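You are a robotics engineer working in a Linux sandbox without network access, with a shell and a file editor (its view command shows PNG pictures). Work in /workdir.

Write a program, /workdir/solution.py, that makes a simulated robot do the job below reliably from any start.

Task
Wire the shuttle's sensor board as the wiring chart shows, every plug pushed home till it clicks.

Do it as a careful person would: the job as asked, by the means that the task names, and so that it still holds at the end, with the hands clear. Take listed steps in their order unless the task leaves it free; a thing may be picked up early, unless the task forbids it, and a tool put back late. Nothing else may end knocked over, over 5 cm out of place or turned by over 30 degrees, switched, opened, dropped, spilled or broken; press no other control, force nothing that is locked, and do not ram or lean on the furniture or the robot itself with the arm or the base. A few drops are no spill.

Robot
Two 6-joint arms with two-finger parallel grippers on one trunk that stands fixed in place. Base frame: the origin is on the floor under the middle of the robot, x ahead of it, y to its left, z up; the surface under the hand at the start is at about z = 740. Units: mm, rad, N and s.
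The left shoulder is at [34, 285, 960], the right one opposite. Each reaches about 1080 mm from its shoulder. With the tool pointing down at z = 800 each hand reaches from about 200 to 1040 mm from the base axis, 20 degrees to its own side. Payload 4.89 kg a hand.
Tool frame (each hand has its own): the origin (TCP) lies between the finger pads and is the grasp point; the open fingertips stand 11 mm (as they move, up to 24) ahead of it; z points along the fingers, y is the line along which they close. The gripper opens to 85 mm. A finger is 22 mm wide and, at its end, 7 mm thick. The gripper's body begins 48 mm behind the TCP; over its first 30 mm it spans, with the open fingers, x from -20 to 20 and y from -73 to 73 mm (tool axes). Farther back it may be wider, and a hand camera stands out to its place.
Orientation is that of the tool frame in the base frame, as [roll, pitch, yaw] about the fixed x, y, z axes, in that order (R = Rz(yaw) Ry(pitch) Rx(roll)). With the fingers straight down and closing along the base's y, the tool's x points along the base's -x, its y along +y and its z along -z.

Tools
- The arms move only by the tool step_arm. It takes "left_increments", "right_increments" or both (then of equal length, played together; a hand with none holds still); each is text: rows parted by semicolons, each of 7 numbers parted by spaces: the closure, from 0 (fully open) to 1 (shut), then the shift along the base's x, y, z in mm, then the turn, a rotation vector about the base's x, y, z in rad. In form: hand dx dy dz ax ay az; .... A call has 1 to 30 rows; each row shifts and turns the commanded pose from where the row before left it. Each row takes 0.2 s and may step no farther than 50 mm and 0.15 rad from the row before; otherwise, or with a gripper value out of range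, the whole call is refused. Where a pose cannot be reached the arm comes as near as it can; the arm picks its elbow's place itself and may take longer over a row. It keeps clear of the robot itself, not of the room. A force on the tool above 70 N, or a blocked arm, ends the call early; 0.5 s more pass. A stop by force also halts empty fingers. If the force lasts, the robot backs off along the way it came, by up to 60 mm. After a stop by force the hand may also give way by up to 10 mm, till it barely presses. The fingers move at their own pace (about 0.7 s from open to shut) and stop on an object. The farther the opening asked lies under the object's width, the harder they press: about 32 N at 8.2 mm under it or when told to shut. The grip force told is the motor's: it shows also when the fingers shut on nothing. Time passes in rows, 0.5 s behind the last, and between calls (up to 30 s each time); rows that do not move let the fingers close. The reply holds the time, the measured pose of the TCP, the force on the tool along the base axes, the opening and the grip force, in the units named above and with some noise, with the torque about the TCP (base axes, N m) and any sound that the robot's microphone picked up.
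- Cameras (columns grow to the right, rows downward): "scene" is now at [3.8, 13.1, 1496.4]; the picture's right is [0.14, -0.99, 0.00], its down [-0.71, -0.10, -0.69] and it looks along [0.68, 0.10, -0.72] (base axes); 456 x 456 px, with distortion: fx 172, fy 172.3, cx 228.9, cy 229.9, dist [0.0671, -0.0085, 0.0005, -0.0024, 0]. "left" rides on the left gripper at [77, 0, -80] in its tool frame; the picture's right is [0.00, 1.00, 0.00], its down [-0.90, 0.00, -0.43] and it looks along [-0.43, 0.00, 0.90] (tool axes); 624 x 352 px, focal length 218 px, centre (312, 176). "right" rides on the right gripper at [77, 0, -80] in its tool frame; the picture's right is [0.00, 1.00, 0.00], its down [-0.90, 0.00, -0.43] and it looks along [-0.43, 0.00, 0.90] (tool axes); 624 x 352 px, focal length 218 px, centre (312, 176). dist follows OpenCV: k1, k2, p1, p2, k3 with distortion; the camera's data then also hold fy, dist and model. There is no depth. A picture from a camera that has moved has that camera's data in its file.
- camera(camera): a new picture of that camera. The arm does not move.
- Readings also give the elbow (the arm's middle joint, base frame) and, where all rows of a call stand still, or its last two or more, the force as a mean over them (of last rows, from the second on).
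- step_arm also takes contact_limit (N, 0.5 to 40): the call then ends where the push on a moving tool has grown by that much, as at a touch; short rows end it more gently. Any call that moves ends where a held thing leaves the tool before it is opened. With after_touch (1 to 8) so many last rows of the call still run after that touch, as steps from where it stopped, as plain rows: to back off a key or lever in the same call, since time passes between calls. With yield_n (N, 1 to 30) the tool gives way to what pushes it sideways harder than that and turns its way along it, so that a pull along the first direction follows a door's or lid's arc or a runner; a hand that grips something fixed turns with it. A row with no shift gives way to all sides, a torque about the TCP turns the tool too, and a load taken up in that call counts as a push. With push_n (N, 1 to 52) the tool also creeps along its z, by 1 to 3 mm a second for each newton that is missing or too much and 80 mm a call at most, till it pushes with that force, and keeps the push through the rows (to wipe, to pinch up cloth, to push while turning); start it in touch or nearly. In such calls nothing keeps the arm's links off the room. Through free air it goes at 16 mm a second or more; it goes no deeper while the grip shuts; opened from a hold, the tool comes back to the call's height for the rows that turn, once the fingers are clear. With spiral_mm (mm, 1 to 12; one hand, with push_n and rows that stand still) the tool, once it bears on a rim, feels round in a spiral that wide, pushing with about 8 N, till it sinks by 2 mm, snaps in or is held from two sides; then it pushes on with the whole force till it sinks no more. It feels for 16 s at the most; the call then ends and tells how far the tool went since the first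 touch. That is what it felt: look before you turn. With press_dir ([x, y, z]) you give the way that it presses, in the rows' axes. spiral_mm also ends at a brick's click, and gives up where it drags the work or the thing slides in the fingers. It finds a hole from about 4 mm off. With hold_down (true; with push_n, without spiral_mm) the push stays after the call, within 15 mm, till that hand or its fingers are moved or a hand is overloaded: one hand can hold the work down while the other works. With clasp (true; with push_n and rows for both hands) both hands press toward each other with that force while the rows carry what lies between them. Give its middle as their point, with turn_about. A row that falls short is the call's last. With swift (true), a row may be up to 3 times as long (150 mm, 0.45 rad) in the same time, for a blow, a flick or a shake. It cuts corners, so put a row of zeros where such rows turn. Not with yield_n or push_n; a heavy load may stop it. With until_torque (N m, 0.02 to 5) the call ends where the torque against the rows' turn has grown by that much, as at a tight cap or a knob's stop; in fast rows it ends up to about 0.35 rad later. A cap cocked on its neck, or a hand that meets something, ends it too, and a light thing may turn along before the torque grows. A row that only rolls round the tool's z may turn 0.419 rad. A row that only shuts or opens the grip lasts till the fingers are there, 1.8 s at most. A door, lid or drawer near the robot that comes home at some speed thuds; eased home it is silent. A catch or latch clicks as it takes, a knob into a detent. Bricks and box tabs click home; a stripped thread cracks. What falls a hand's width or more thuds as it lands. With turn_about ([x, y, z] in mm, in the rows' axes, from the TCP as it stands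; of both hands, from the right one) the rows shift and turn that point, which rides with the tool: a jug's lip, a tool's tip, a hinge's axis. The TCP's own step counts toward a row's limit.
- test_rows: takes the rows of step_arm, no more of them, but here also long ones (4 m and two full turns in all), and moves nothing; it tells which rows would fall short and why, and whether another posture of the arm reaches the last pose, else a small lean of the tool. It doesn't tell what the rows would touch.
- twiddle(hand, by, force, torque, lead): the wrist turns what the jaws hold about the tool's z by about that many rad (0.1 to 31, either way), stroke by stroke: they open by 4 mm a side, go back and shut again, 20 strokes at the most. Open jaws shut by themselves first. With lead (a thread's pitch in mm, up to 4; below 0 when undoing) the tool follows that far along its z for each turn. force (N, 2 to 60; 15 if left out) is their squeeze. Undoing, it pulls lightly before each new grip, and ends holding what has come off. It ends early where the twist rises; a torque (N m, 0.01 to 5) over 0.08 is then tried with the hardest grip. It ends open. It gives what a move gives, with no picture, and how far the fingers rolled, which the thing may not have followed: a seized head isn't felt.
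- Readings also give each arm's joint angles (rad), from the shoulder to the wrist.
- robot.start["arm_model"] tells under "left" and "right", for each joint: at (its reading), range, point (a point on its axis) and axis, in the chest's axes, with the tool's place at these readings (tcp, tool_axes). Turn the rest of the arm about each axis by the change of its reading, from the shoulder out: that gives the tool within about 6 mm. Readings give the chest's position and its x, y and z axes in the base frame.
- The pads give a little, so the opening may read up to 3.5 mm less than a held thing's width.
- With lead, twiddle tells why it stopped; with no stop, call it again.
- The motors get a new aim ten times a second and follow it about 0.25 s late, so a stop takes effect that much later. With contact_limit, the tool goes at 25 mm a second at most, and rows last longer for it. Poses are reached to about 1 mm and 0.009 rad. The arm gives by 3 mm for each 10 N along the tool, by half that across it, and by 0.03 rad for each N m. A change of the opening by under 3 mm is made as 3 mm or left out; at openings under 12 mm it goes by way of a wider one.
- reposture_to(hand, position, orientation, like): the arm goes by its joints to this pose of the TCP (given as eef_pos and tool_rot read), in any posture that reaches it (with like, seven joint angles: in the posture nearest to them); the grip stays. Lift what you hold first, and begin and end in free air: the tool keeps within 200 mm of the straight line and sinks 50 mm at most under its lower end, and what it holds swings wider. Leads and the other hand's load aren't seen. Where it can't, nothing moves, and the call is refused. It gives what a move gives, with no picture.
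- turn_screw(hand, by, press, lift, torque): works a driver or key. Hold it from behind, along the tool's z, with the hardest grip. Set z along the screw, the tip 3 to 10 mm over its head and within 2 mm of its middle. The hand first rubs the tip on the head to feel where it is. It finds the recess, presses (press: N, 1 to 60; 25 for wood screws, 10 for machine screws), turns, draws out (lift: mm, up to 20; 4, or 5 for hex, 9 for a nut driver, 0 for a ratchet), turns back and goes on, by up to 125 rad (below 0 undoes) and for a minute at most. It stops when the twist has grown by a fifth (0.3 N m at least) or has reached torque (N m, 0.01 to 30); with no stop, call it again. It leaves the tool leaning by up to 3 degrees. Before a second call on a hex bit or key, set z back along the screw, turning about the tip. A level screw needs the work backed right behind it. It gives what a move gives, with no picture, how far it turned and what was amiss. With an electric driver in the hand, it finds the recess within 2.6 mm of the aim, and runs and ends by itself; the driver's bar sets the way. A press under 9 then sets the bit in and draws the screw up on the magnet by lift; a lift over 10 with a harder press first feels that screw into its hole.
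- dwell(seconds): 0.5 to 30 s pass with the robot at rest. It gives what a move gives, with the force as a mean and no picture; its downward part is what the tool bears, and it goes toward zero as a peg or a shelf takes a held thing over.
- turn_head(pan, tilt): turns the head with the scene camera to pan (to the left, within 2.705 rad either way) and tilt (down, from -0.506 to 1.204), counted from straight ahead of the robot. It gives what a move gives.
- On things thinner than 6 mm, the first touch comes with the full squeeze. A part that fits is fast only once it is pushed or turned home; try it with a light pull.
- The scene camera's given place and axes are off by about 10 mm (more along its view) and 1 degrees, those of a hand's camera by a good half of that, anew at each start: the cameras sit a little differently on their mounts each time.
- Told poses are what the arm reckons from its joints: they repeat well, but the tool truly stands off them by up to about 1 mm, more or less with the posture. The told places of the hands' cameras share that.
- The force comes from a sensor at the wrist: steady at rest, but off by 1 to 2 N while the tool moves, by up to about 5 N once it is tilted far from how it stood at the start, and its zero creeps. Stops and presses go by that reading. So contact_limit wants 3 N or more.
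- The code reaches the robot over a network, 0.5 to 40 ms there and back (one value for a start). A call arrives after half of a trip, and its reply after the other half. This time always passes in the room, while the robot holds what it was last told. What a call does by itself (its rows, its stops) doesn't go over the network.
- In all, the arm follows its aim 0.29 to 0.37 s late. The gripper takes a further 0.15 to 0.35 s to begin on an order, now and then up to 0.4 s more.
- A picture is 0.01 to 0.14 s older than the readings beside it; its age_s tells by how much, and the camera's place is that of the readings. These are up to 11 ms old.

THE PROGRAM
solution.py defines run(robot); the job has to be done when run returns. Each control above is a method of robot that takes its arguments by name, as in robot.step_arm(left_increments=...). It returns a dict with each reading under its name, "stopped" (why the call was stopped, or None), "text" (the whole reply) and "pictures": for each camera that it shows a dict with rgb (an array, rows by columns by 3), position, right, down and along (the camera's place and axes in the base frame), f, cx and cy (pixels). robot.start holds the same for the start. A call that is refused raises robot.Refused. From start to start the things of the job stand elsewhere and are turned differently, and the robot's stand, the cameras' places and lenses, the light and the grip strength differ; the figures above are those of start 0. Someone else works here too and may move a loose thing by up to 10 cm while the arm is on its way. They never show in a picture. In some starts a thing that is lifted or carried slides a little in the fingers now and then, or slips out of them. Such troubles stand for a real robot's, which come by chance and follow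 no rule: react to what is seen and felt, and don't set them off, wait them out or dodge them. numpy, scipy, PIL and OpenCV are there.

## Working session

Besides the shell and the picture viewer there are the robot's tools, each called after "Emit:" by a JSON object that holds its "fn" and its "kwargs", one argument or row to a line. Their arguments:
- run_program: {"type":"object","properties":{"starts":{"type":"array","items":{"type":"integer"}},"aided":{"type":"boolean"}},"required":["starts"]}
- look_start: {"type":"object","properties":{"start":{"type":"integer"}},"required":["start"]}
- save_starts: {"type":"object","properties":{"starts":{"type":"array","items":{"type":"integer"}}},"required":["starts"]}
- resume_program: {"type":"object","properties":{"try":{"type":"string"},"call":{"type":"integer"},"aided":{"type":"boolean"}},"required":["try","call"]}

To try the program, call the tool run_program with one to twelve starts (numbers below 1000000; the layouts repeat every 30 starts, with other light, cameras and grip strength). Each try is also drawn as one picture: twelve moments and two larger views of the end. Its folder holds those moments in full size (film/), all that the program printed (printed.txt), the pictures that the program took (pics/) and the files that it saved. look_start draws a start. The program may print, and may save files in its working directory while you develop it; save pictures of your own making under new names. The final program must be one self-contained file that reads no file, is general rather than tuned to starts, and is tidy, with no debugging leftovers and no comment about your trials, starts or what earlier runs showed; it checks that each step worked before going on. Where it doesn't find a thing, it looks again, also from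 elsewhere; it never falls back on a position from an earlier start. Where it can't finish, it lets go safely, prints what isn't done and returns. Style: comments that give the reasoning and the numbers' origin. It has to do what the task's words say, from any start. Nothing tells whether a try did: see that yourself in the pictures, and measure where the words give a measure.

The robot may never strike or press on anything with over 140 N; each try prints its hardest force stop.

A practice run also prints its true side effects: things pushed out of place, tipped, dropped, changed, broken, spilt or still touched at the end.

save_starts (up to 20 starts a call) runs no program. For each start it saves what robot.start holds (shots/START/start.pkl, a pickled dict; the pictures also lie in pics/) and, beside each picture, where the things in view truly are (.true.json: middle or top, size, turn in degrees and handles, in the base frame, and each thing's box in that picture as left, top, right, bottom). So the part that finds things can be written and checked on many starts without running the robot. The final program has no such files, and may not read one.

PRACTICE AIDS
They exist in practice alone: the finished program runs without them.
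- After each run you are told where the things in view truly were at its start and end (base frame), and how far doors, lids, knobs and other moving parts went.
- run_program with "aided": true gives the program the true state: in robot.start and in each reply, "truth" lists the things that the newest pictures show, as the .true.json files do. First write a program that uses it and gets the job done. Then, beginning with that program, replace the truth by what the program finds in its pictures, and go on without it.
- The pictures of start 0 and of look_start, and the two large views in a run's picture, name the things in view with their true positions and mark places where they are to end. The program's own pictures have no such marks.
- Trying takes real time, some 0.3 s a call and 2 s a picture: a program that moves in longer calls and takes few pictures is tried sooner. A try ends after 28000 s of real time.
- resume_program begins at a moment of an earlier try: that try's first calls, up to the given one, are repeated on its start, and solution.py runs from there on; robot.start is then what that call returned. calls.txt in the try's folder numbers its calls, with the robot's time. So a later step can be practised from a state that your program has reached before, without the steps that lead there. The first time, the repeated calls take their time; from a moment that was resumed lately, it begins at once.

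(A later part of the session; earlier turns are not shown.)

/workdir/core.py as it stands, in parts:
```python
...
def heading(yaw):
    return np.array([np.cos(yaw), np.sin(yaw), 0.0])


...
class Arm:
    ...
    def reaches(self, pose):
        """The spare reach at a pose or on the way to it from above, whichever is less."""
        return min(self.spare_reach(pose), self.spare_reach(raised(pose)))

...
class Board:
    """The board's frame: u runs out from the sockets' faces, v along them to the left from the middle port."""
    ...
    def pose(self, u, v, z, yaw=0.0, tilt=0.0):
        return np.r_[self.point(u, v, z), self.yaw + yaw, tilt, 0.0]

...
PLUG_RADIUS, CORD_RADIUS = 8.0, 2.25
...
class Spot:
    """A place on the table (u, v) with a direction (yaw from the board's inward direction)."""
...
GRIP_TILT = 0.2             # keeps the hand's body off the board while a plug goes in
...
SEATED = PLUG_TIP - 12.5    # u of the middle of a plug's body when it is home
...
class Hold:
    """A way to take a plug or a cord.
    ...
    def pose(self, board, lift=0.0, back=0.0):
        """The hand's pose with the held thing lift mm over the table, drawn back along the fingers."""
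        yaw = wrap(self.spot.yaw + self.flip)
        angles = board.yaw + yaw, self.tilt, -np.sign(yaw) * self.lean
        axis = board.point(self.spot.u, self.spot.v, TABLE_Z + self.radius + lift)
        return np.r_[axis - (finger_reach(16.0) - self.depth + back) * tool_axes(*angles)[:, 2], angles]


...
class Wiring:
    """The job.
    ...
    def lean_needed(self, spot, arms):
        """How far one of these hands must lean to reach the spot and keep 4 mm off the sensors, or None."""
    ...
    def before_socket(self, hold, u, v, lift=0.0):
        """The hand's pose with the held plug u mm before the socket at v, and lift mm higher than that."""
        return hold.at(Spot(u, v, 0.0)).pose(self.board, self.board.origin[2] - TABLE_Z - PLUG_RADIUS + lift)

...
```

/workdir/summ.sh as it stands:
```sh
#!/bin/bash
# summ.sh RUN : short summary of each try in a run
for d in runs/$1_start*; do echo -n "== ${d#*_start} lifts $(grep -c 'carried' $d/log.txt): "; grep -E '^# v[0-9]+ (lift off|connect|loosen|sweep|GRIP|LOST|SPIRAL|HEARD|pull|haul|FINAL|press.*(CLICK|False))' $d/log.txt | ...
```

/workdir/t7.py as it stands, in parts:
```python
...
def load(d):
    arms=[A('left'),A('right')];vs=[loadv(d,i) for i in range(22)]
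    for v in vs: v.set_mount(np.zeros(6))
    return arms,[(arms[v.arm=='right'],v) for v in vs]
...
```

```bash
cd /workdir && cat src/dbg.py | head -60; for s in 65 76 81 84 85; do echo "== $s"; grep -E '^# v[0-9]+ lanes' runs/036_start$s/log.txt | cut -c1-400; grep -B1 -E '^# v[0-9]+ both' runs/036_start$s/log.txt | cut -c1-330; done
```

```text
import json as _json, pickle as _pickle
np.set_printoptions(precision=3,suppress=True,linewidth=200)
_look=Arm.look
_n=[0]
def _dlook(self):
    self.wait()
    r=self.robot.camera(camera=self.name)
    v=View(r["pictures"][self.name], self.width, self.mount)
    v.truth=r.get('truth');v.n=_n[0]
    ok,png=cv2.imencode('.png',v.rgb)
    pic={k:x for k,x in r["pictures"][self.name].items() if k!='rgb'}
    _pickle.dump(dict(pic=pic,png=png,width=self.width,mount=self.mount,arm=self.name,truth=v.truth,t=self.reply['time'],aim=self.aim),open(f'v{_n[0]:03d}.pkl','wb'));_n[0]+=1
    return v
Arm.look=_dlook
_play=play
_log=open('log.txt','w')
def play(rows,**k):
    s=_play(rows,**k)
    for self,rr in rows.items():
        r=self.reply
        print(r['time'],self.name,len(rr),{a:b for a,b in k.items() if a!='press_dir'} or '','aim',self.aim.round(2),'at',r[self.name+'_eef_pos'],'F',r[self.name+'_contact_force'],'w',self.width,(s or '')[:110],r.get('heard') or '',file=_log,flush=True)
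    if r.get('heard') and r['heard']!='snap': dbg('HEARD',r['time'],r['heard'])
    return s
def dbg(*a): print('#',f'v{_n[0]-1}',*a,file=_log,flush=True)
Spot.__repr__=lambda s:f'({s.u:.0f},{s.v:.0f},{s.yaw:.2f})'
Hold.__repr__=lambda s:f'{"plug" if s.on_plug else "cord"}{s.spot}/d{s.depth:.1f}r{s.lean:.2f}'
_Tinit=Table.__init__
def _dT(self,board,views,*a,**k):
    _Tinit(self,board,views,*a,**k);self.views=views;self.b=board
    _pickle.dump((board.origin,board.yaw,board.sensors),open('board.pkl','wb'))
Table.__init__=_dT
_m=[0]
def dbg_table(T):
    g=T.b.point(T.U,T.V,748);best=np.full(T.U.shape,1e9);im=np.zeros(T.U.shape+(3,),np.uint8)
    for w in T.views:
        d=np.linalg.norm(g-w.origin,axis=2);m=(w.sample(g,w.unhidden())>0)&(d<best);im[m]=w.sample(g)[m];best[m]=d[m]
    for k,ps in T.plugs.items():
        for p in ps:
            P=lambda a:(int(round(p.at(a)[1]-T.V[0,0])),int(round(p.at(a)[0]-T.U[0,0])))
            cv2.line(im,P(36),P(48),(255,0,255),2)
    im=np.ascontiguousarray(im[70:455,::-1,::-1][:,100:1580])
    cv2.putText(im,f'm{_m[0]} v{_n[0]-1}',(5,30),0,.9,(0,255,255),2)
    cv2.imwrite(f'm{_m[0]:02d}.jpg',im);dbg('map',_m[0],{k[0]:v for k,v in T.plugs.items()});_m[0]+=1
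def dbg_held(arm,b,v): pass
_work=Wiring.work
def _dwork(self):
    try: _work(self)
    finally:
        if self.edges: self.whole_table()
        out={}
        for v in (300,0,-300):
            arm=self.arm_for(self.board.pose(120,v,930));arm.opening=FULL_OPENING;hop({arm:self.board.pose(120,v,930)})
            for t in arm.look().truth or []:
                if 'plug' in t['name']:
                    u,vv=self.board.place(np.array(t['centre']));out[t['name'][0],round(vv/10)*10]=(round(u),int(t['centre'][2]),t['tilt'])
        dbg('FINAL',len(out),{k:x for k,x in out.items() if not (x[0]<=18 and x[1]==792)})
Wiring.work=_dwork
== 65
# v26 lanes {'yellow': [(145,575,1.51), (175,60,-1.63)], 'blue': [(65,535,1.51), (95,20,-1.63)], 'green': [(205,-60,1.63), (175,-575,-1.51)], 'white': [(150,-60,1.63), (120,-575,-1.51)], 'red': [(95,-135,1.63), (65,-650,-1.51)]}
# v100 map 13 {'r': [(94,-144,1.55)], 'y': [(145,573,1.50), (175,63,-1.61)], 'g': [(208,-62,1.60)], 'b': [(62,534,1.54), (90,20,-1.63)], 'w': [(153,-64,1.57)]}
# v100 both yellow 1 [0.2]
--
# v106 map 16 {'r': [(94,-143,1.55)], 'y': [], 'g': [(209,-61,1.61)], 'b': [(62,534,1.54), (90,20,-1.62)], 'w': [(153,-64,1.57)]}
# v106 both blue 1 [0.2]
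--
# v112 map 19 {'r': [(94,-141,1.55), (66,-650,-1.42)], 'y': [], 'g': [(209,-60,1.61), (180,-575,-1.50)], 'b': [], 'w': [(153,-62,1.58), (121,-573,-1.47)]}
# v112 both green 2 [0.2, 0.2]
--
# v116 map 20 {'r': [(94,-141,1.56), (66,-651,-1.43)], 'y': [], 'g': [], 'b': [], 'w': [(130,-58,1.53), (131,-575,-1.49)]}
# v116 both white 2 [0.2, 0.2]
--
# v120 map 21 {'r': [(94,-140,1.56), (66,-649,-1.42)], 'y': [], 'g': [], 'b': [], 'w': []}
# v120 both red 1 [0.2]
== 76
# v26 lanes {'yellow': [(145,575,1.51), (175,60,-1.63)], 'blue': [(65,535,1.51), (95,20,-1.63)], 'green': [(205,-60,1.63), (175,-575,-1.51)], 'white': [(150,-60,1.63), (120,-575,-1.51)], 'red': [(95,-135,1.63), (65,-650,-1.51)]}
# v76 map 9 {'r': [(96,-141,1.49)], 'y': [(145,572,1.50), (175,63,-1.61)], 'g': [(203,-64,1.60)], 'b': [(62,531,1.43), (93,22,-1.54)], 'w': [(147,-62,1.65)]}
# v76 both yellow 2 [0.2, 0.2]
--
# v80 map 10 {'r': [(96,-141,1.49)], 'y': [], 'g': [(203,-63,1.60)], 'b': [(62,532,1.43), (93,22,-1.54)], 'w': [(146,-62,1.65)]}
# v80 both blue 2 [0.2, 0.2]
--
# v84 map 11 {'r': [(96,-139,1.49), (67,-650,-1.43)], 'y': [], 'g': [(202,-61,1.60), (175,-573,-1.49)], 'b': [], 'w': [(146,-60,1.64), (120,-575,-1.38)]}
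# v84 both green 2 [0.2, 0.2]
--
# v88 map 12 {'r': [(96,-139,1.49), (67,-650,-1.43)], 'y': [], 'g': [], 'b': [], 'w': [(145,-60,1.63), (120,-575,-1.38)]}
# v88 both white 1 [0.2]
--
# v94 map 15 {'r': [(96,-139,1.49), (68,-649,-1.42)], 'y': [], 'g': [], 'b': [], 'w': []}
# v94 both red 1 [0.2]
== 81
# v26 lanes {'yellow': [(145,575,1.51), (175,60,-1.63)], 'blue': [(65,535,1.51), (95,20,-1.63)], 'green': [(205,-60,1.63), (175,-575,-1.51)], 'white': [(150,-60,1.63), (120,-575,-1.51)], 'red': [(95,-135,1.63), (65,-650,-1.51)]}
# v82 map 10 {'r': [(95,-141,1.56)], 'y': [(146,573,1.49), (175,62,-1.60)], 'g': [(200,-65,1.65)], 'b': [(62,531,1.45), (92,20,-1.57)], 'w': [(146,-62,1.74)]}
# v82 both yellow 1 [0.2]
--
# v88 map 13 {'r': [(95,-141,1.57)], 'y': [], 'g': [(201,-64,1.65)], 'b': [(62,532,1.46), (92,21,-1.58)], 'w': [(146,-62,1.73)]}
# v88 both blue 1 [0.2]
--
# v94 map 16 {'r': [(96,-139,1.57), (63,-648,-1.44)], 'y': [], 'g': [(201,-62,1.65), (169,-576,-1.52)], 'b': [], 'w': [(147,-61,1.73), (120,-576,-1.42)]}
# v94 both green 2 [0.2, 0.2]
--
# v98 map 17 {'r': [(96,-139,1.57), (63,-648,-1.44)], 'y': [], 'g': [], 'b': [], 'w': [(126,-57,1.59), (117,-574,-1.49)]}
# v98 both white 2 [0.2, 0.2]
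--
# v102 map 18 {'r': [(96,-138,1.57), (63,-647,-1.44)], 'y': [], 'g': [], 'b': [], 'w': []}
# v102 both red 2 [0.2, 0.2]
== 84
# v26 lanes {'yellow': [(145,575,1.51), (175,60,-1.63)], 'blue': [(65,535,1.51), (95,20,-1.63)], 'green': [(205,-60,1.63), (175,-575,-1.51)], 'white': [(150,-60,1.63), (120,-575,-1.51)], 'red': [(95,-135,1.63), (65,-650,-1.51)]}
# v82 map 10 {'r': [(98,-142,1.58)], 'y': [(150,580,1.56), (146,72,-1.56)], 'g': [(206,-62,1.62)], 'b': [(66,534,1.48), (95,22,-1.60)], 'w': [(150,-62,1.60)]}
# v82 both yellow 1 [0.2]
--
# v88 map 13 {'r': [(98,-142,1.58)], 'y': [], 'g': [(206,-62,1.62)], 'b': [(66,535,1.48), (95,22,-1.60)], 'w': [(150,-62,1.61)]}
# v88 both blue 1 [0.2]
--
# v103 map 20 {'r': [(99,-140,1.58), (65,-650,-1.47)], 'y': [], 'g': [(207,-60,1.62), (177,-574,-1.49)], 'b': [], 'w': [(151,-61,1.61), (120,-573,-1.51)]}
# v103 both green 2 [0.2, 0.2]
--
# v107 map 21 {'r': [(99,-140,1.59), (65,-650,-1.47)], 'y': [], 'g': [], 'b': [], 'w': [(146,-59,1.60), (129,-575,-1.48)]}
# v107 both white 2 [0.2, 0.2]
--
# v111 map 22 {'r': [(99,-139,1.59), (65,-648,-1.47)], 'y': [], 'g': [], 'b': [], 'w': []}
# v111 both red 1 [0.2]
== 85
# v26 lanes {'yellow': [(145,575,1.51), (175,60,-1.63)], 'blue': [(65,535,1.51), (95,20,-1.63)], 'green': [(205,-60,1.63), (175,-575,-1.51)], 'white': [(150,-60,1.63), (120,-575,-1.51)], 'red': [(95,-135,1.63), (65,-650,-1.51)]}
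# v92 map 10 {'r': [(95,-139,1.58)], 'y': [(145,572,1.50), (174,63,-1.60)], 'g': [(207,-61,1.59)], 'b': [(59,533,1.49), (90,19,-1.61)], 'w': [(143,-62,1.65)]}
# v92 both yellow 1 [0.2]
--
# v98 map 13 {'r': [(96,-138,1.58)], 'y': [], 'g': [(208,-60,1.59)], 'b': [(59,534,1.49), (90,20,-1.61)], 'w': [(143,-62,1.66)]}
# v98 both blue 1 [0.2]
--
# v104 map 16 {'r': [(96,-137,1.59), (61,-648,-1.47)], 'y': [], 'g': [(208,-59,1.59), (175,-572,-1.48)], 'b': [], 'w': [(143,-60,1.63), (113,-576,-1.49)]}
# v104 both green 2 [0.2, 0.2]
--
# v108 map 17 {'r': [(96,-137,1.58), (61,-648,-1.47)], 'y': [], 'g': [], 'b': [], 'w': [(118,-57,1.54), (108,-574,-1.52)]}
# v108 both white 2 [0.2, 0.2]
--
# v112 map 18 {'r': [(96,-135,1.58), (61,-646,-1.47)], 'y': [], 'g': [], 'b': [], 'w': []}
# v112 both red 1 [0.2]
```

```bash
cd /workdir && cat src/20_arm.py && cat src/10_geom.py
```

```text
# ---------------------------------------------------------------- the arms

TRAVEL_Z = 880.0            # the fingertips clear the sensors' tops, 100 mm over the table


def raised(pose):
    return np.r_[pose[:2], max(pose[2], TRAVEL_Z), pose[3:]]


def play(rows, **options):
    """Plays each arm's rows of shift and turn together; returns why they were stopped, or None."""
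    texts = {f"{arm.name}_increments": ";".join(
        " ".join(f"{x:.5f}" for x in (1 - arm.opening / FULL_OPENING, *row)) for row in own)
        for arm, own in rows.items()}
    reply = next(iter(rows)).robot.step_arm(**texts, **options)
    for arm in rows:
        arm.reply = reply
        arm.clicks += (reply.get("heard") or "").count("snap")
    return reply["stopped"]


def move(ways, stride=40.0, **options):
    """Takes each arm through its poses in rows of stride mm; returns why it was stopped, or None.

    The angles change as numbers, so the wrist never takes the way round through its stop.
    """
    steps, last = [], np.array([arm.aim for arm in ways])
    for poses in zip(*ways.values()):
        change = np.array(poses, float) - last
        # Rows turn at a pace that matches their stride, up to 0.12 rad (0.15 is allowed).
        count = int(np.ceil(max(np.linalg.norm(change[:, :3], axis=1).max() / stride,
                                np.linalg.norm(change[:, 3:], axis=1).max() / min(0.12, stride / 150), 1)))
        steps += [last + change * (i + 1) / count for i in range(count)]
        last = steps[-1]
    for first in range(0, len(steps), 30):
        rows = {arm: [arm.row_to(step[k]) for step in steps[first:first + 30]] for k, arm in enumerate(ways)}
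        stopped = play(rows, **options)
        # A row that cannot be reached ends the call without a stop. A hard push gives 8 mm at most.
        if stopped or any(np.linalg.norm(arm.aim[:3] - arm.position) > 12 for arm in ways):
            for arm in ways:
                arm.aim_as_measured()
            return stopped or "fell short"
    return None


def hop(goals):
    """Takes each arm to its pose by way of a height at which nothing stands; False if it didn't get there."""
    for _ in range(2):
        if not move({arm: [raised(arm.aim), raised(pose), pose] for arm, pose in goals.items()}):
            return True
        # Drawn up and in towards its shoulder, a hand has more room and more reach.
        for arm in goals:
            arm.shift(15 * UP - 40 * heading(np.arctan2(arm.aim[1] - arm.side * 420, arm.aim[0])))
    return False


class Arm:
    """One arm. Its aim is a pose of six numbers: the TCP's x, y, z, then yaw, tilt and roll."""

    def __init__(self, robot, name):
        self.robot, self.name, self.side = robot, name, SIDE[name]
        self.reply = robot.start
        self.opening = FULL_OPENING
        self.mount = np.zeros(6)
        self.clicks = 0
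        self.aim = np.zeros(6)
        self.aim_as_measured()

    def read(self, what):
        return np.array(self.reply[f"{self.name}_{what}"], float)

    @property
    def position(self):
        return self.read("eef_pos")

    @property
    def axes(self):
        return Rotation.from_euler("xyz", self.read("tool_rot")).as_matrix()

    @property
    def width(self):
        return float(self.read("width"))

    @property
    def force(self):
        return self.read("contact_force")

    def spare_reach(self, pose):
        """By how many mm the upper arm and forearm, 817 mm together, are longer than a pose needs.

        By the arm's model they swing in an upright plane through the shoulder. The wrist lies 242 mm
        behind the TCP, 134 mm inward of that plane and, square to the tool, 100 mm beyond the forearm.
        """
        along = tool_axes(*pose[3:])[:, 2]
        wrist = pose[:3] - 242 * along - [60, self.side * 420, 960]
        outward = heading(np.arctan2(wrist[1], wrist[0]) + self.side * np.arcsin(134 / np.hypot(*wrist[:2])))
        link = np.array([-along[2], along @ outward])
        return 817 - np.linalg.norm([wrist @ outward, wrist[2]] - 100 * link / np.linalg.norm(link))

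    def reaches(self, pose):
        """The spare reach at a pose or on the way to it from above, whichever is less."""
        return min(self.spare_reach(pose), self.spare_reach(raised(pose)))

    def aim_as_measured(self):
        yaw, pitch, roll = Rotation.from_matrix(self.axes @ FINGERS_DOWN).as_euler("ZYX")
        self.aim = np.r_[self.position, self.aim[3] + wrap(yaw - self.aim[3]), -pitch, roll]

    def row_to(self, pose):
        """The row from the aim to a pose, which becomes the aim."""
        twist = Rotation.from_matrix(tool_axes(*pose[3:]) @ tool_axes(*self.aim[3:]).T).as_rotvec()
        row, self.aim = np.r_[pose[:3] - self.aim[:3], twist], pose
        return row

    def wait(self, rows=1, **options):
        return play({self: np.zeros((rows, 6))}, **options)

    def move(self, *poses, **options):
        return move({self: poses}, **options)

    def shift(self, by, **options):
        return self.move(self.aim + np.r_[by, 0, 0, 0], **options)

    def trim(self):
        """Takes out what the arm stands off its aim in free air (a stop leaves up to 2 mm)."""
        for _ in range(2):
            error = self.aim[:3] - self.position
            twist = Rotation.from_matrix(tool_axes(*self.aim[3:]) @ self.axes.T).as_rotvec()
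            # Less than the one is as near as the arm gets; more than the other, and it is held back.
            misses = np.array([np.linalg.norm(error), np.linalg.norm(twist)])
            if (misses < [0.9, 0.012]).all() or (misses > [14, 0.14]).any():
                return
            play({self: [np.r_[error, twist]]})

    def look(self):
        # The picture may be 0.14 s older than the camera's told place, so let the arm come to rest.
        self.wait()
        return View(self.robot.camera(camera=self.name)["pictures"][self.name], self.width, self.mount)

    def rest(self):
        """Up and out to the side, clear of the other arm and of its camera's view."""
        home = np.array([560.0, self.side * 520.0, 1060.0, 0.0, 0.0, 0.0])
        if np.abs(self.aim - home).max() > 1:
            hop({self: home})
import copy
import itertools

import cv2
import numpy as np
from scipy import ndimage, optimize, sparse
from scipy.sparse import csgraph
from scipy.spatial.transform import Rotation

UP = np.array([0.0, 0.0, 1.0])
SIDE = {"left": 1, "right": -1}

# The robot, from its description.
TABLE_Z = 740.0
CAMERA_AT = np.array([77.0, 0.0, -80.0])    # in the tool frame
CAMERA_LEAN = 0.4448                        # from the tool's z towards its -x
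FULL_OPENING = 85.0
PAD_HALF_WIDTH = 11.0
PAD_THICKNESS = 7.0


# ---------------------------------------------------------------- geometry

def turn(vector):
    return Rotation.from_rotvec(vector).as_matrix()


def heading(yaw):
    return np.array([np.cos(yaw), np.sin(yaw), 0.0])


def wrap(angle):
    return (angle + np.pi) % (2 * np.pi) - np.pi


FINGERS_DOWN = np.diag([-1.0, 1.0, -1.0])


def tool_axes(yaw, tilt, roll):
    """Fingers down, their tips swung by tilt towards yaw (away from the camera) and by roll to its left."""
    return Rotation.from_euler("ZYX", [yaw, -tilt, roll]).as_matrix() @ FINGERS_DOWN


def finger_reach(opening):
    """How far the fingertips stand ahead of the TCP: 11 mm open, 24 shut, on a circle between."""
    return 24.3 - 13.3 * (max(opening - 12.0, 0.0) / 73.0) ** 2


class View:
    """A hand camera's picture, with the camera's place corrected for its mount."""

    def __init__(self, picture, opening, mount):
        self.rgb = np.ascontiguousarray(picture["rgb"])
        self.f = picture["f"]
        # The told centre counts from the picture's corner, arrays count from the first pixel's middle.
        self.centre = np.array([picture["cx"], picture["cy"]]) - 0.5
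        self.told_origin = np.array(picture["position"], float)
        self.told_axes = Rotation.from_matrix(
            np.array([picture["right"], picture["down"], picture["along"]]).T).as_matrix()
        s, c = np.sin(CAMERA_LEAN), np.cos(CAMERA_LEAN)
        self.tool = self.told_axes @ np.array([[0, 1, 0], [-c, 0, -s], [-s, 0, c]])
        self.tcp = self.told_origin - self.tool @ CAMERA_AT
        self.opening = opening
        self.set_mount(mount)

    def set_mount(self, mount):
        """mount: the camera's true shift (mm) and turn (rad), in its own axes."""
        self.origin = self.told_origin + self.told_axes @ mount[:3]
        self.axes = self.told_axes @ turn(mount[3:])

    def project(self, points):
        local = (np.asarray(points) - self.origin) @ self.axes
        return self.centre + self.f * local[..., :2] / np.maximum(local[..., 2:], 1.0)

    def rays(self, pixels):
        flat = (np.asarray(pixels, float) - self.centre) / self.f
        return flat @ self.axes[:, :2].T + self.axes[:, 2]

    def sample(self, points, image=None):
        """The picture (or an image of its size) at a grid of points in space."""
        at = self.project(points).astype(np.float32)
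        if image is None:
            return cv2.remap(self.rgb, at, None, cv2.INTER_CUBIC, borderMode=cv2.BORDER_REPLICATE)
        return cv2.remap(image, at, None, cv2.INTER_NEAREST)

    def cover(self, mask, points, margin):
        """Clears the pixels of mask that the convex hull of points hides."""
        hull = cv2.convexHull(np.clip(self.project(points), -5000, 5000).astype(np.int32))
        cv2.fillConvexPoly(mask, hull, 0)
        cv2.polylines(mask, [hull], True, 0, 2 * margin)

    def unhidden(self, margin=4):
        """1 where the picture shows the room rather than the hand's own fingers."""
        mask = np.zeros(self.rgb.shape[:2], np.uint8)
        mask[2:-2, 2:-2] = 1
        half, tip = self.opening / 2, finger_reach(self.opening)
        # Sections through a finger: (z, half its depth, inner y, outer y).
        sections = [(tip, 11, half, half + 8), (tip - 18, 11, half, half + 12),
                    (tip - 38, 13, half, half + 14), (tip - 50, 20, half - 3, half + 26),
                    (-62, 20, 0, 75)]
        for side in (1, -1):
            for pair in zip(sections, sections[1:]):
                corners = [[sx * x, side * y, z] for z, x, *ys in pair for y in ys for sx in (1, -1)]
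                self.cover(mask, self.tcp + np.array(corners) @ self.tool.T, margin)
        return mask
```

```bash
cd /workdir && cat > t10.py <<'EOF'
import sys,pickle,re,glob
import numpy as np
from core import *
class R: 
    start={f'{n}_{k}':v for n in('left','right') for k,v in (('eef_pos',[500,0,1000]),('tool_rot',[3.14,0,3.14]))}
for d in sorted(glob.glob('runs/036_start*')):
    o,yaw,sens=pickle.load(open(d+'/board.pkl','rb'))
    job=Wiring(R());b=Board.__new__(Board)
    b.origin,b.yaw,b.sensors=o,yaw,sens
    try:
        b.inward=heading(yaw);b.left=heading(yaw+np.pi/2)
    except Exception as e: pass
    job.board=b;job.edges=(303,-733,654)
    out=[]
    for name,(ul,vl,yl),(ur,vr,yr),ports in (('y',(145,575,1.51),(175,60,-1.63),(305,80)),('b',(65,535,1.51),(95,20,-1.63),(200,0)),('w',(150,-60,1.63),(120,-575,-1.51),(-80,-290)),('r',(95,-140,1.6),(65,-650,-1.45),(-40,-390))):
        s=name+':'
        for arm,sp,v in zip(job.arms,(Spot(ul,vl,yl),Spot(ur,vr,yr)),ports):
            lean=job.lean_needed(sp,[arm])
            if lean is None: s+=' None';continue
            h=Hold(sp,PLUG_RADIUS,24,4.0,lean,GRIP_TILT)
            s+=f' [{lean} {arm.reaches(h.pose(b)):.0f} {arm.reaches(job.before_socket(h,SEATED,v)):.0f}]'
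        out.append(s)
    print(d[-3:],o.round(),round(yaw,3),*out)
EOF
python3 t10.py; grep -n "class Board" -A32 src/30_board.py
```

```text
113 [890. -62. 792.] -0.001 y: [0.0 227 137] [0.0 99 40] b: [0.0 149 107] [0.0 54 77] w: [0.0 4 -28] [0.0 186 154] r: [0.3 -27 -5] [0.0 117 157]
t65 [890.  89. 792.] -0.002 y: [0.0 202 156] [0.0 3 -44] b: [0.0 134 145] [0.0 -30 3] w: [0.0 94 53] [0.0 205 127] r: [0.0 6 71] [0.0 149 149]
t66 [891.  40. 792.] 0.0 y: [0.0 214 153] [0.0 36 -15] b: [0.0 142 136] [0.0 -1 29] w: [0.0 66 28] [0.0 201 138] r: [0.0 -24 48] [0.0 140 153]
t76 [891. -60. 792.] -0.001 y: [0.0 226 136] [0.0 97 38] b: [0.0 148 107] [0.0 53 76] w: [0.0 5 -27] [0.0 186 154] r: [0.3 -26 -4] [0.0 117 157]
t77 [890.  88. 793.] -0.003 y: [0.0 201 155] [0.0 3 -44] b: [0.0 133 145] [0.0 -30 3] w: [0.0 94 52] [0.0 205 127] r: [0.0 5 71] [0.0 149 149]
t79 [891. 140. 792.] -0.002 y: [0.0 186 155] [0.0 -33 -78] b: [0.0 122 151] [0.2 -22 -28] w: [0.0 120 75] [0.0 202 110] r: [0.0 34 92] [0.0 152 138]
t81 [889.  91. 791.] -0.001 y: [0.0 203 157] [0.0 3 -45] b: [0.0 135 147] [0.1 -9 2] w: [0.0 96 55] [0.0 205 126] r: [0.0 8 73] [0.0 149 148]
t84 [889.  39. 792.] -0.0 y: [0.0 215 154] [0.0 37 -14] b: [0.0 143 136] [0.0 0 30] w: [0.0 66 29] [0.0 202 139] r: [0.0 -23 49] [0.0 141 155]
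t85 [891.  40. 792.] -0.001 y: [0.0 213 152] [0.0 35 -16] b: [0.0 141 135] [0.0 -2 28] w: [0.0 66 28] [0.0 201 138] r: [0.0 -23 48] [0.0 141 154]
t86 [890.  89. 792.] -0.003 y: [0.0 202 156] [0.0 3 -45] b: [0.0 134 145] [0.1 -9 2] w: [0.0 95 53] [0.0 205 127] r: [0.0 6 72] [0.0 149 149]
t87 [890. -10. 792.] -0.001 y: [0.0 222 147] [0.0 68 13] b: [0.0 147 123] [0.0 27 53] w: [0.0 37 2] [0.0 196 148] r: [0.15 -22 24] [0.0 131 157]
t88 [890. -11. 792.] 0.001 y: [0.0 224 148] [0.0 69 14] b: [0.0 149 123] [0.0 29 55] w: [0.0 36 2] [0.0 195 148] r: [0.15 -23 23] [0.0 130 157]
11:class Board:
12-    """The board's frame: u runs out from the sockets' faces, v along them to the left from the middle port."""
13-
14-    def __init__(self, x, y, z, yaw):
15-        self.origin, self.yaw = np.array([x, y, z]), yaw
16-        self.inward, self.left = heading(yaw), heading(yaw + np.pi / 2)
17-        self.ports = PORT_PITCH * (PORTS // 2 - np.arange(PORTS))   # v of ports 1 to 5
18-        self.sensors = []                                           # v of the sensors' sockets
19-
20-    def point(self, u, v, z):
21-        u, v, z = (np.asarray(a, float)[..., None] for a in (u, v, z))
22-        return self.origin - u * self.inward + v * self.left + (z - self.origin[2]) * UP
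23-
24-    def socket(self, v):
25-        return self.origin + v * self.left
26-
27-    def place(self, point):
28-        offset = point - self.origin
29-        return np.array([-offset @ self.inward, offset @ self.left])
30-
31-    def pose(self, u, v, z, yaw=0.0, tilt=0.0):
32-        return np.r_[self.point(u, v, z), self.yaw + yaw, tilt, 0.0]
33-
34-    def face(self, v, half_width, half_height, scale, rise=0.0):
35-        """A grid of points on the faces' plane, as seen from the front, with scale points a mm."""
36-        across = np.arange(-half_width * scale, half_width * scale + 1) / scale
37-        down = np.arange(-half_height * scale, half_height * scale + 1) / scale
38-        return self.point(0.0, v - across[None, :], self.origin[2] + rise - down[:, None])
39-
40-
41-def ring_score(rgb, scale):
42-    """How well the edges round each pixel run along a socket's circles, from -1 to 1.
43-
```

```bash
cd /workdir; for r in 027 028 029 030 031 032 033 034 035 036; do for d in runs/${r}_start*; do grep -H "fell short" $d/log.txt | grep '^[^:]*:#' | cut -c1-200; done; done 2>/dev/null | head -20; ./summ.sh 027 | cut -c1-250; diff <(grep -A22 "def connect_both" src_v7/60_job.py) <(grep -A22 "def connect_both" src/60_job.py)
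```

```text
runs/027_start43/log.txt:# v130 LOST fell short [15.5, 15.5]
runs/027_start46/log.txt:# v34 carried [(95,-202,1.57), (95,-650,-1.57)] 22.0 fell short [3.2, 15.6]
runs/027_start46/log.txt:# v174 carried [(-83,-885,1.04)]  fell short [3.2]
runs/027_start46/log.txt:# v184 carried [(-130,-800,1.70)]  fell short [15.6]
runs/027_start46/log.txt:# v194 carried [(-25,-915,1.19)]  fell short [2.9]
runs/027_start46/log.txt:# v204 carried [(-130,-800,1.70)]  fell short [15.6]
runs/027_start47/log.txt:# v96 touched fell short [array([-12.248,  -8.476,  39.942]), array([-21.133,  -4.137,  51.705])]
runs/027_start50/log.txt:# v102 LOST fell short [15.7, 15.7]
runs/027_start55/log.txt:# v191 LOST fell short [15.6, 15.6]
runs/027_start74/log.txt:# v98 LOST fell short [15.9, 15.9]
runs/036_start113/log.txt:# v353 LOST fell short [15.6]
runs/036_start76/log.txt:# v40 carried [(90,-216,1.63), (65,-650,-1.51)] 36.0 fell short [3.2, 15.6]
== 112 lifts 8: y212 y226 b95 b103 FINAL 0 {} 
== 138 lifts 8: lift off green blue y188 y201 SPIRAL LOST None [15.6, 15.1] r94 r35 Lr r85 FINAL 0 {} 
== 43 lifts 14: Lw GF Lw y185 SPIRAL y307 Ly HAUL y131 Ly y140 LOST fell short [15.5, 15.5] r98 r27 Lr r71 FINAL 0 {} 
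== 46 lifts 25: Lr Ly sweep (51,-361,0.00) SPIRAL w126 w108 r95 Lr r60 Lr r47 Lr r42 Lr r47 Lr r45 Lr r47 Lr GF r61 Lr r49 Lr r-116 Lr r-121 Lr r-122 Lr r-130 Lr HEARD 1544.4 thud, thud FINAL 0 {} 
== 47 lifts 7: HEARD 124.2 thud, thud y187 y159 SPIRAL GF b100 Lb b223 b146 SPIRAL FINAL 0 {} 
== 50 lifts 11: y179 y160 LOST fell short [15.7, 15.7] r91 r27 Lr GF r54 Lr r92 FINAL 0 {} 
== 51 lifts 32: Ly Ly Ly Ly Ly Ly Ly Ly Ly Ly Ly Ly Ly Ly Ly Ly Ly Ly Ly y266 SPIRAL LOST None [15.6] y268 SPIRAL LOST None [15.6] y262 SPIRAL y306 Ly HAUL y306 Ly HAUL y216 b91 b100 SPIRAL FINAL 0 {} 
== 53 lifts 10: PA Ly HEARD 371.6 thud, thud w166 w234 r82 r67 FINAL 0 {} 
== 54 lifts 11: PA y185 y186 SPIRAL FINAL 0 {} 
== 55 lifts 25: Lg Lg Lg Lg Lg Lg Lg Lg Lg Lg Lg Lg Lg Lg Lg y186 y165 LOST fell short [15.6, 15.6] r99 r34 Lr r81 FINAL 0 {} 
== 56 lifts 18: PA GF Lr Lr Ly Ly Ly Ly Ly Ly Ly Ly GF Ly HEARD 979.3 thud, thud HEARD 980.1 thud, thud HEARD 981.0 thud, thud FINAL 0 {} 
== 74 lifts 6: Lg sweep (41,-283,0.00) Lg sweep (45,-246,0.00) y186 y135 LOST fell short [15.9, 15.9] r95 r151 FINAL 0 {} 
14c14,15
<                 if hold and hold.firm and not hold.flip and arm.reaches(self.before_socket(hold, SEATED, sockets[arm])) > 14:
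---
>                 if (hold and hold.firm and not hold.flip and arm.reaches(hold.pose(self.board)) > 8
>                         and arm.reaches(self.before_socket(hold, SEATED, sockets[arm])) > 14):
23d23
<             if v in lead.plugged:
```

```bash
cd /workdir && grep -E '^#' runs/036_start76/log.txt | sed -n '/both red/,$p' | cut -c1-170 | head -60; for s in 84 88 77 85 86; do echo "== $s"; grep -B3 -E '^# v[0-9]+ SPIRAL' <(grep '^#' runs/036_start$s/log.txt) | cut -c1-150; done
```

```text
# v94 both red 1 [0.2]
# v95 map 16 {'r': [(96,-138,1.49)], 'y': [], 'g': [], 'b': [], 'w': []}
# v95 connect red -40 (96,-138,1.49) plug(96,-138,1.49)/d4.8r0.00
# v96 take red plug(96,-138,1.49)/d4.8r0.00 -> plug(96,-134,1.49)/d4.8r0.00
# v96 pushed -40 1 [3.01  0.26  0.378] [-0.6 -0.1  1.4] True
# v97 map 17 {'r': [], 'y': [], 'g': [], 'b': [], 'w': []}
# v105 map 18 {'r': [], 'y': [], 'g': [], 'b': [], 'w': []}
# v105 connect red -390 (307,-193,-2.64) None
# v105 loosen red (307,-193,-2.64)
# v105 haul in red cord(296,-184,-2.56)/d1.6r0.00
# v106 take red cord(296,-184,-2.56)/d1.6r0.00 -> cord(296,-184,-2.56)/d1.6r0.00
# v106 carried [(120,-150,-1.57)]  None [3.2]
# v107 map 19 {'r': [(148,-327,-1.89)], 'y': [], 'g': [], 'b': [], 'w': []}
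# v107 connect red -390 (148,-327,-1.89) plug(148,-327,-1.89)/d4.8r0.00
# v108 take red plug(148,-327,-1.89)/d4.8r0.00 -> plug(152,-336,-1.89)/d4.8r0.00
# v108 pushed -390 0 [-0.833  0.191  0.778] [-0.8  0.6  3.3] True
# v108 SPIRAL -389.9312311162249 0 [16.167  0.87   1.278] [-2.9  1.   3.8]
# v108 LOST None [16.0]
# v109 map 20 {'r': [(148,-331,-1.91)], 'y': [], 'g': [], 'b': [], 'w': []}
# v109 connect red -390 (148,-331,-1.91) plug(148,-331,-1.91)/d4.8r0.00
# v110 take red plug(148,-331,-1.91)/d4.8r0.00 -> plug(151,-340,-1.89)/d4.8r0.00
# v110 pushed -390 0 [-1.033 -0.109  0.878] [-1.6  0.5  3.9] True
# v110 SPIRAL -389.9312311162249 0 [17.167  0.97   2.578] [-1.2  0.2  1.8]
# v110 LOST None [15.6]
# v111 map 21 {'r': [(148,-332,-1.90)], 'y': [], 'g': [], 'b': [], 'w': []}
# v111 connect red -390 (148,-332,-1.90) plug(148,-332,-1.90)/d4.8r0.00
# v112 take red plug(148,-332,-1.90)/d4.8r0.00 -> plug(152,-342,-1.87)/d4.8r0.00
# v112 pushed -390 0 [0.267 0.491 0.878] [-1.1  0.3  3.7] True
# v112 SPIRAL -389.9312311162249 0 [20.067 -0.03   3.778] [-2.2  0.8  3.9]
# v112 LOST None [15.6]
# v113 map 22 {'r': [(149,-335,-1.88)], 'y': [], 'g': [], 'b': [], 'w': []}
# v113 connect red -390 (149,-335,-1.88) plug(149,-335,-1.88)/d4.8r0.00
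# v114 take red plug(149,-335,-1.88)/d4.8r0.00 -> plug(152,-344,-1.86)/d4.8r0.00
# v114 pushed -390 0 [-1.333  0.091  0.878] [-1.   0.4  3. ] True
# v114 SPIRAL -389.9312311162249 0 [18.767  0.17   3.678] [-1.7  1.2  0.3]
# v114 LOST None [15.6]
# v115 map 23 {'r': [(150,-339,-1.86)], 'y': [], 'g': [], 'b': [], 'w': []}
# v115 connect red -390 (150,-339,-1.86) plug(150,-339,-1.86)/d4.8r0.00
# v116 take red plug(150,-339,-1.86)/d4.8r0.00 -> plug(153,-348,-1.84)/d4.8r0.00
# v116 pushed -390 0 [-0.433  0.091  0.978] [-0.8  0.8  3.3] True
# v116 SPIRAL -389.9312311162249 0 [17.267  0.47   2.378] [-1.8  0.6  1.7]
# v116 LOST None [15.6]
# v117 map 24 {'r': [(150,-341,-1.85)], 'y': [], 'g': [], 'b': [], 'w': []}
# v117 connect red -390 (150,-341,-1.85) plug(150,-341,-1.85)/d4.8r0.00
# v118 take red plug(150,-341,-1.85)/d4.8r0.00 -> plug(153,-349,-1.83)/d4.8r0.00
# v118 pushed -390 0 [-1.133 -0.109  0.878] [-2.   0.8  4. ] True
# v118 SPIRAL -389.9312311162249 0 [18.767 -0.43   3.978] [-3.1  0.5  2.3]
# v118 LOST None [15.6]
# v119 map 25 {'r': [(153,-345,-1.85)], 'y': [], 'g': [], 'b': [], 'w': []}
# v119 connect red -390 (153,-345,-1.85) plug(153,-345,-1.85)/d4.8r0.00
# v120 take red plug(153,-345,-1.85)/d4.8r0.00 -> plug(156,-354,-1.83)/d4.8r0.00
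# v120 pushed -390 0 [-0.633  0.191  0.878] [-1.3  0.3  3.3] True
# v120 SPIRAL -389.9312311162249 0 [19.167 -0.23   3.278] [-2.3  0.8  1.7]
# v120 LOST None [15.6]
# v121 map 26 {'r': [(154,-348,-1.85)], 'y': [], 'g': [], 'b': [], 'w': []}
# v121 connect red -390 (154,-348,-1.85) plug(154,-348,-1.85)/d4.8r0.00
# v122 take red plug(154,-348,-1.85)/d4.8r0.00 -> plug(156,-356,-1.82)/d4.8r0.00
# v122 pushed -390 0 [-1.033  0.391  1.778] [-1.8  1.   3.2] True
# v122 SPIRAL -389.9312311162249 0 [17.267  0.37   3.478] [-2.4  1.1  2. ]
# v122 LOST None [16.0]
== 84
# v98 connect blue 305 (211,383,1.69) plug(211,383,1.69)/d4.8r0.00
# v99 take blue plug(211,383,1.69)/d4.8r0.00 -> plug(212,387,1.70)/d4.8r0.00
# v99 pushed 305 0 [-7.602  0.077 -1.589] [-2.7  0.9 -1.4] True
# v99 SPIRAL 305.0916038859182 0 [ 9.098  2.872 -1.489] [-13.3  -2.1  -5.1]
--
# v100 connect blue 305 (212,388,1.58) plug(212,388,1.58)/d4.8r0.00
# v101 take blue plug(212,388,1.58)/d4.8r0.00 -> plug(213,391,1.58)/d4.8r0.00
# v101 pushed 305 0 [ 0.298  0.477 -0.589] [ 2.9  0.3 -1.9] True
# v101 SPIRAL 305.0916038859182 1 [23.098  0.272  2.111] [-2.5  0.5 -0.1]
== 88
# v98 take green plug(175,-574,-1.49)/d4.8r0.00 -> plug(176,-577,-1.50)/d4.8r0.00
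# v98 pushed 40 1 [2.261 0.156 0.5  ] [-2.   0.5  0.3] True
# v98 pushed -190 0 [-7.452  0.428 -0.   ] [-3.6 -1.   0. ] True
# v98 SPIRAL -189.97157626892403 0 [18.548  0.95  -0.8  ] [-2.8 -0.5  2.8]
== 77
# v91 connect blue 0 (97,21,-1.66) plug(97,21,-1.66)/d4.8r0.00
# v92 take blue plug(97,21,-1.66)/d4.8r0.00 -> plug(98,15,-1.68)/d4.8r0.00
# v92 pushed 0 0 [-6.836 -0.575  0.619] [-2.1  0.3 -1.2] True
# v92 SPIRAL 0.0 1 [25.164  0.276 -0.081] [-2.6  0.1 -0.5]
--
# v100 take green plug(170,-573,-1.47)/d4.8r0.00 -> plug(173,-577,-1.49)/d4.8r0.00
# v100 pushed 40 1 [ 1.846  0.425 -0.581] [-2.8  2.8 -1. ] True
# v100 pushed -190 0 [-8.176  0.28   0.319] [-2.8 -0.6  0.3] True
# v100 SPIRAL -189.85628739179197 1 [24.624  2.031  0.919] [-2.   0.3  0.3]
--
# v110 take red plug(73,-643,-1.53)/d4.8r0.00 -> plug(77,-647,-1.55)/d4.8r0.00
# v110 pushed -40 1 [ 1.582  0.324 -0.181] [-2.   1.3 -1.2] True
# v110 pushed -389 0 [-6.388  0.063 -0.281] [-1.6  1.3  0.1] True
# v110 SPIRAL -389.4403914247816 1 [26.712  1.615 -0.281] [-2.3  0.8  0. ]
== 85
# v109 take white plug(118,-57,1.54)/d4.8r0.00 -> plug(119,-52,1.55)/d4.8r0.00
# v110 take white plug(108,-574,-1.52)/d4.8r0.00 -> plug(110,-577,-1.55)/d4.8r0.00
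# v110 pushed -80 0 [-6.4   -0.549 -0.423] [-1.3  0.5 -0.4] True
# v110 SPIRAL -80.0 1 [23.5   -1.274 -0.023] [-2.   1.9  2.2]
== 86
# v120 take white plug(120,-59,1.52)/d4.8r0.00 -> plug(120,-56,1.55)/d4.8r0.00
# v121 take white plug(114,-576,-1.51)/d4.8r0.00 -> plug(115,-577,-1.52)/d4.8r0.00
# v121 pushed -80 0 [-9.737 -0.335  0.323] [-1.5  0.5  0.9] True
# v121 SPIRAL -80.0 1 [19.263  0.621  2.423] [-3.   0.3  2.5]
```

```bash
cd /workdir && cat mont.py | head -30; cat maps.py | head -30; ls runs/036_start76 | head -5; ls runs/036_start76/film | head -20; grep -n -A14 '^# v110 take' runs/036_start76/log.txt | cut -c1-220
```

```text
import cv2,glob,pickle,numpy as np,sys
d=sorted(glob.glob('runs/*'))[-1] if sys.argv[1]=='last' else sys.argv[1]
fs=sorted(glob.glob(d+'/p*.pkl'))
if len(sys.argv)>2: fs=[fs[int(i)] for i in sys.argv[2:]]
ims=[cv2.rotate(pickle.load(open(f,'rb'))['rgb'][...,::-1].copy(),cv2.ROTATE_180) for f in fs]
if len(ims)%2: ims.append(ims[0]*0)
cv2.imwrite('view/a.png',np.vstack([np.hstack(ims[i:i+2]) for i in range(0,len(ims),2)]))
import sys,glob,cv2,numpy as np
d=sys.argv[1];d=d if '/' in d else sorted(glob.glob(f'runs/*_start{d}'))[-1]
fs=sorted(glob.glob(d+'/m*.jpg'),key=lambda f:int(f.split('/m')[-1][:-4]))
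if len(sys.argv)>2: fs=[fs[int(i)] for a in sys.argv[2:] for i in (range(*map(int,a.split(':'))) if ':' in a else [a]) if int(i)<len(fs)]
ims=[cv2.resize(cv2.imread(f),None,fx=.64,fy=.64,interpolation=cv2.INTER_AREA) for f in fs]
while len(ims)%2: ims.append(ims[0]*0)
cv2.imwrite('view/a.png',np.vstack([np.hstack(ims[i:i+2]) for i in range(0,len(ims),2)]))
board.pkl
calls.txt
film
film.png
log.txt
00_0s.png
01_52s.png
02_104s.png
03_186s.png
04_305s.png
05_475s.png
06_775s.png
07_959s.png
08_1190s.png
09_1463s.png
10_1805s.png
11_2151s.png
586:# v110 take red plug(148,-331,-1.91)/d4.8r0.00 -> plug(151,-340,-1.89)/d4.8r0.00
587-930.5 right 2  aim [ 741.32 -391.68  788.62   -1.89    0.2     0.  ] at [742.1, -392.1, 788.5] F [0.7, 0.1, 2.3] w 23.6  
588-932.4 right 6 {'contact_limit': 5} aim [ 739.97 -395.83  767.06   -1.89    0.2     0.  ] at [740.7, -396.5, 766.2] F [1.0, 0.2, 2.4] w 23.6  
589-933.6 right 1  aim [ 739.97 -395.83  767.06   -1.89    0.2     0.  ] at [740.7, -396.5, 766.1] F [0.8, 0.2, 2.3] w 15.6  
590-940.3 right 30  aim [ 847.13 -449.57  810.72   -0.      0.2     0.  ] at [848.6, -449.0, 810.5] F [-0.3, 0.3, 1.6] w 15.6  
591-941.2 right 1  aim [ 847.13 -449.57  810.72   -0.      0.2     0.  ] at [847.4, -450.0, 810.6] F [0.3, 0.6, 1.6] w 15.6  
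592-945.1 right 19 {'contact_limit': 20} aim [ 874.63 -449.61  810.72   -0.      0.2     0.  ] at [862.6, -449.7, 811.6] F [-1.6, 0.5, 3.9] w 15.6 stopped in row 17 (right hand): the force on the tool changed by as much 
593-# v110 pushed -390 0 [-1.033 -0.109  0.878] [-1.6  0.5  3.9] True
594-946.6 right 4  aim [ 847.13 -449.57  810.72   -0.      0.2     0.  ] at [847.1, -450.1, 810.3] F [1.1, 0.6, 0.8] w 15.6  
595-958.5 right 3 {'push_n': 28, 'spiral_mm': 6} aim [ 847.13 -449.57  810.72   -0.      0.2     0.  ] at [864.3, -448.6, 813.3] F [-1.2, 0.2, 1.8] w 15.6 stopped in row 3 (right hand): it sank and bears again, or is hel
596-# v110 SPIRAL -389.9312311162249 0 [17.167  0.97   2.578] [-1.2  0.2  1.8]
597-959.8 right 3  aim [ 834.3  -448.56  813.3    -0.03    0.11   -0.01] at [834.6, -448.0, 813.6] F [1.8, 0.9, 1.6] w 15.6  
598-# v110 LOST None [15.6]
599-966.3 right 23 {'contact_limit': 8} aim [ 739.97 -395.83  841.06   -1.89    0.2     0.  ] at [740.6, -395.9, 840.2] F [0.7, 0.3, 1.2] w 15.6  
600-970.0 right 15 {'contact_limit': 5} aim [ 739.97 -395.83  767.56   -1.89    0.2     0.  ] at [740.2, -396.5, 767.2] F [0.8, 0.5, 1.6] w 15.6  
```

```bash
cd /workdir && python3 - <<'EOF'
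import pickle,cv2,numpy as np
ims=[]
for n in (109,110):
    d=pickle.load(open(f'runs/036_start76/v{n:03d}.pkl','rb'))
    im=cv2.imdecode(d['png'],1)[...,::-1]
    ims.append(cv2.rotate(np.ascontiguousarray(im),cv2.ROTATE_180))
ims[1]=cv2.resize(ims[1][20:196,156:468],None,fx=2,fy=2,interpolation=cv2.INTER_CUBIC)
cv2.imwrite('view/a.png',np.hstack(ims))
EOF
```

```text
(no output)
```

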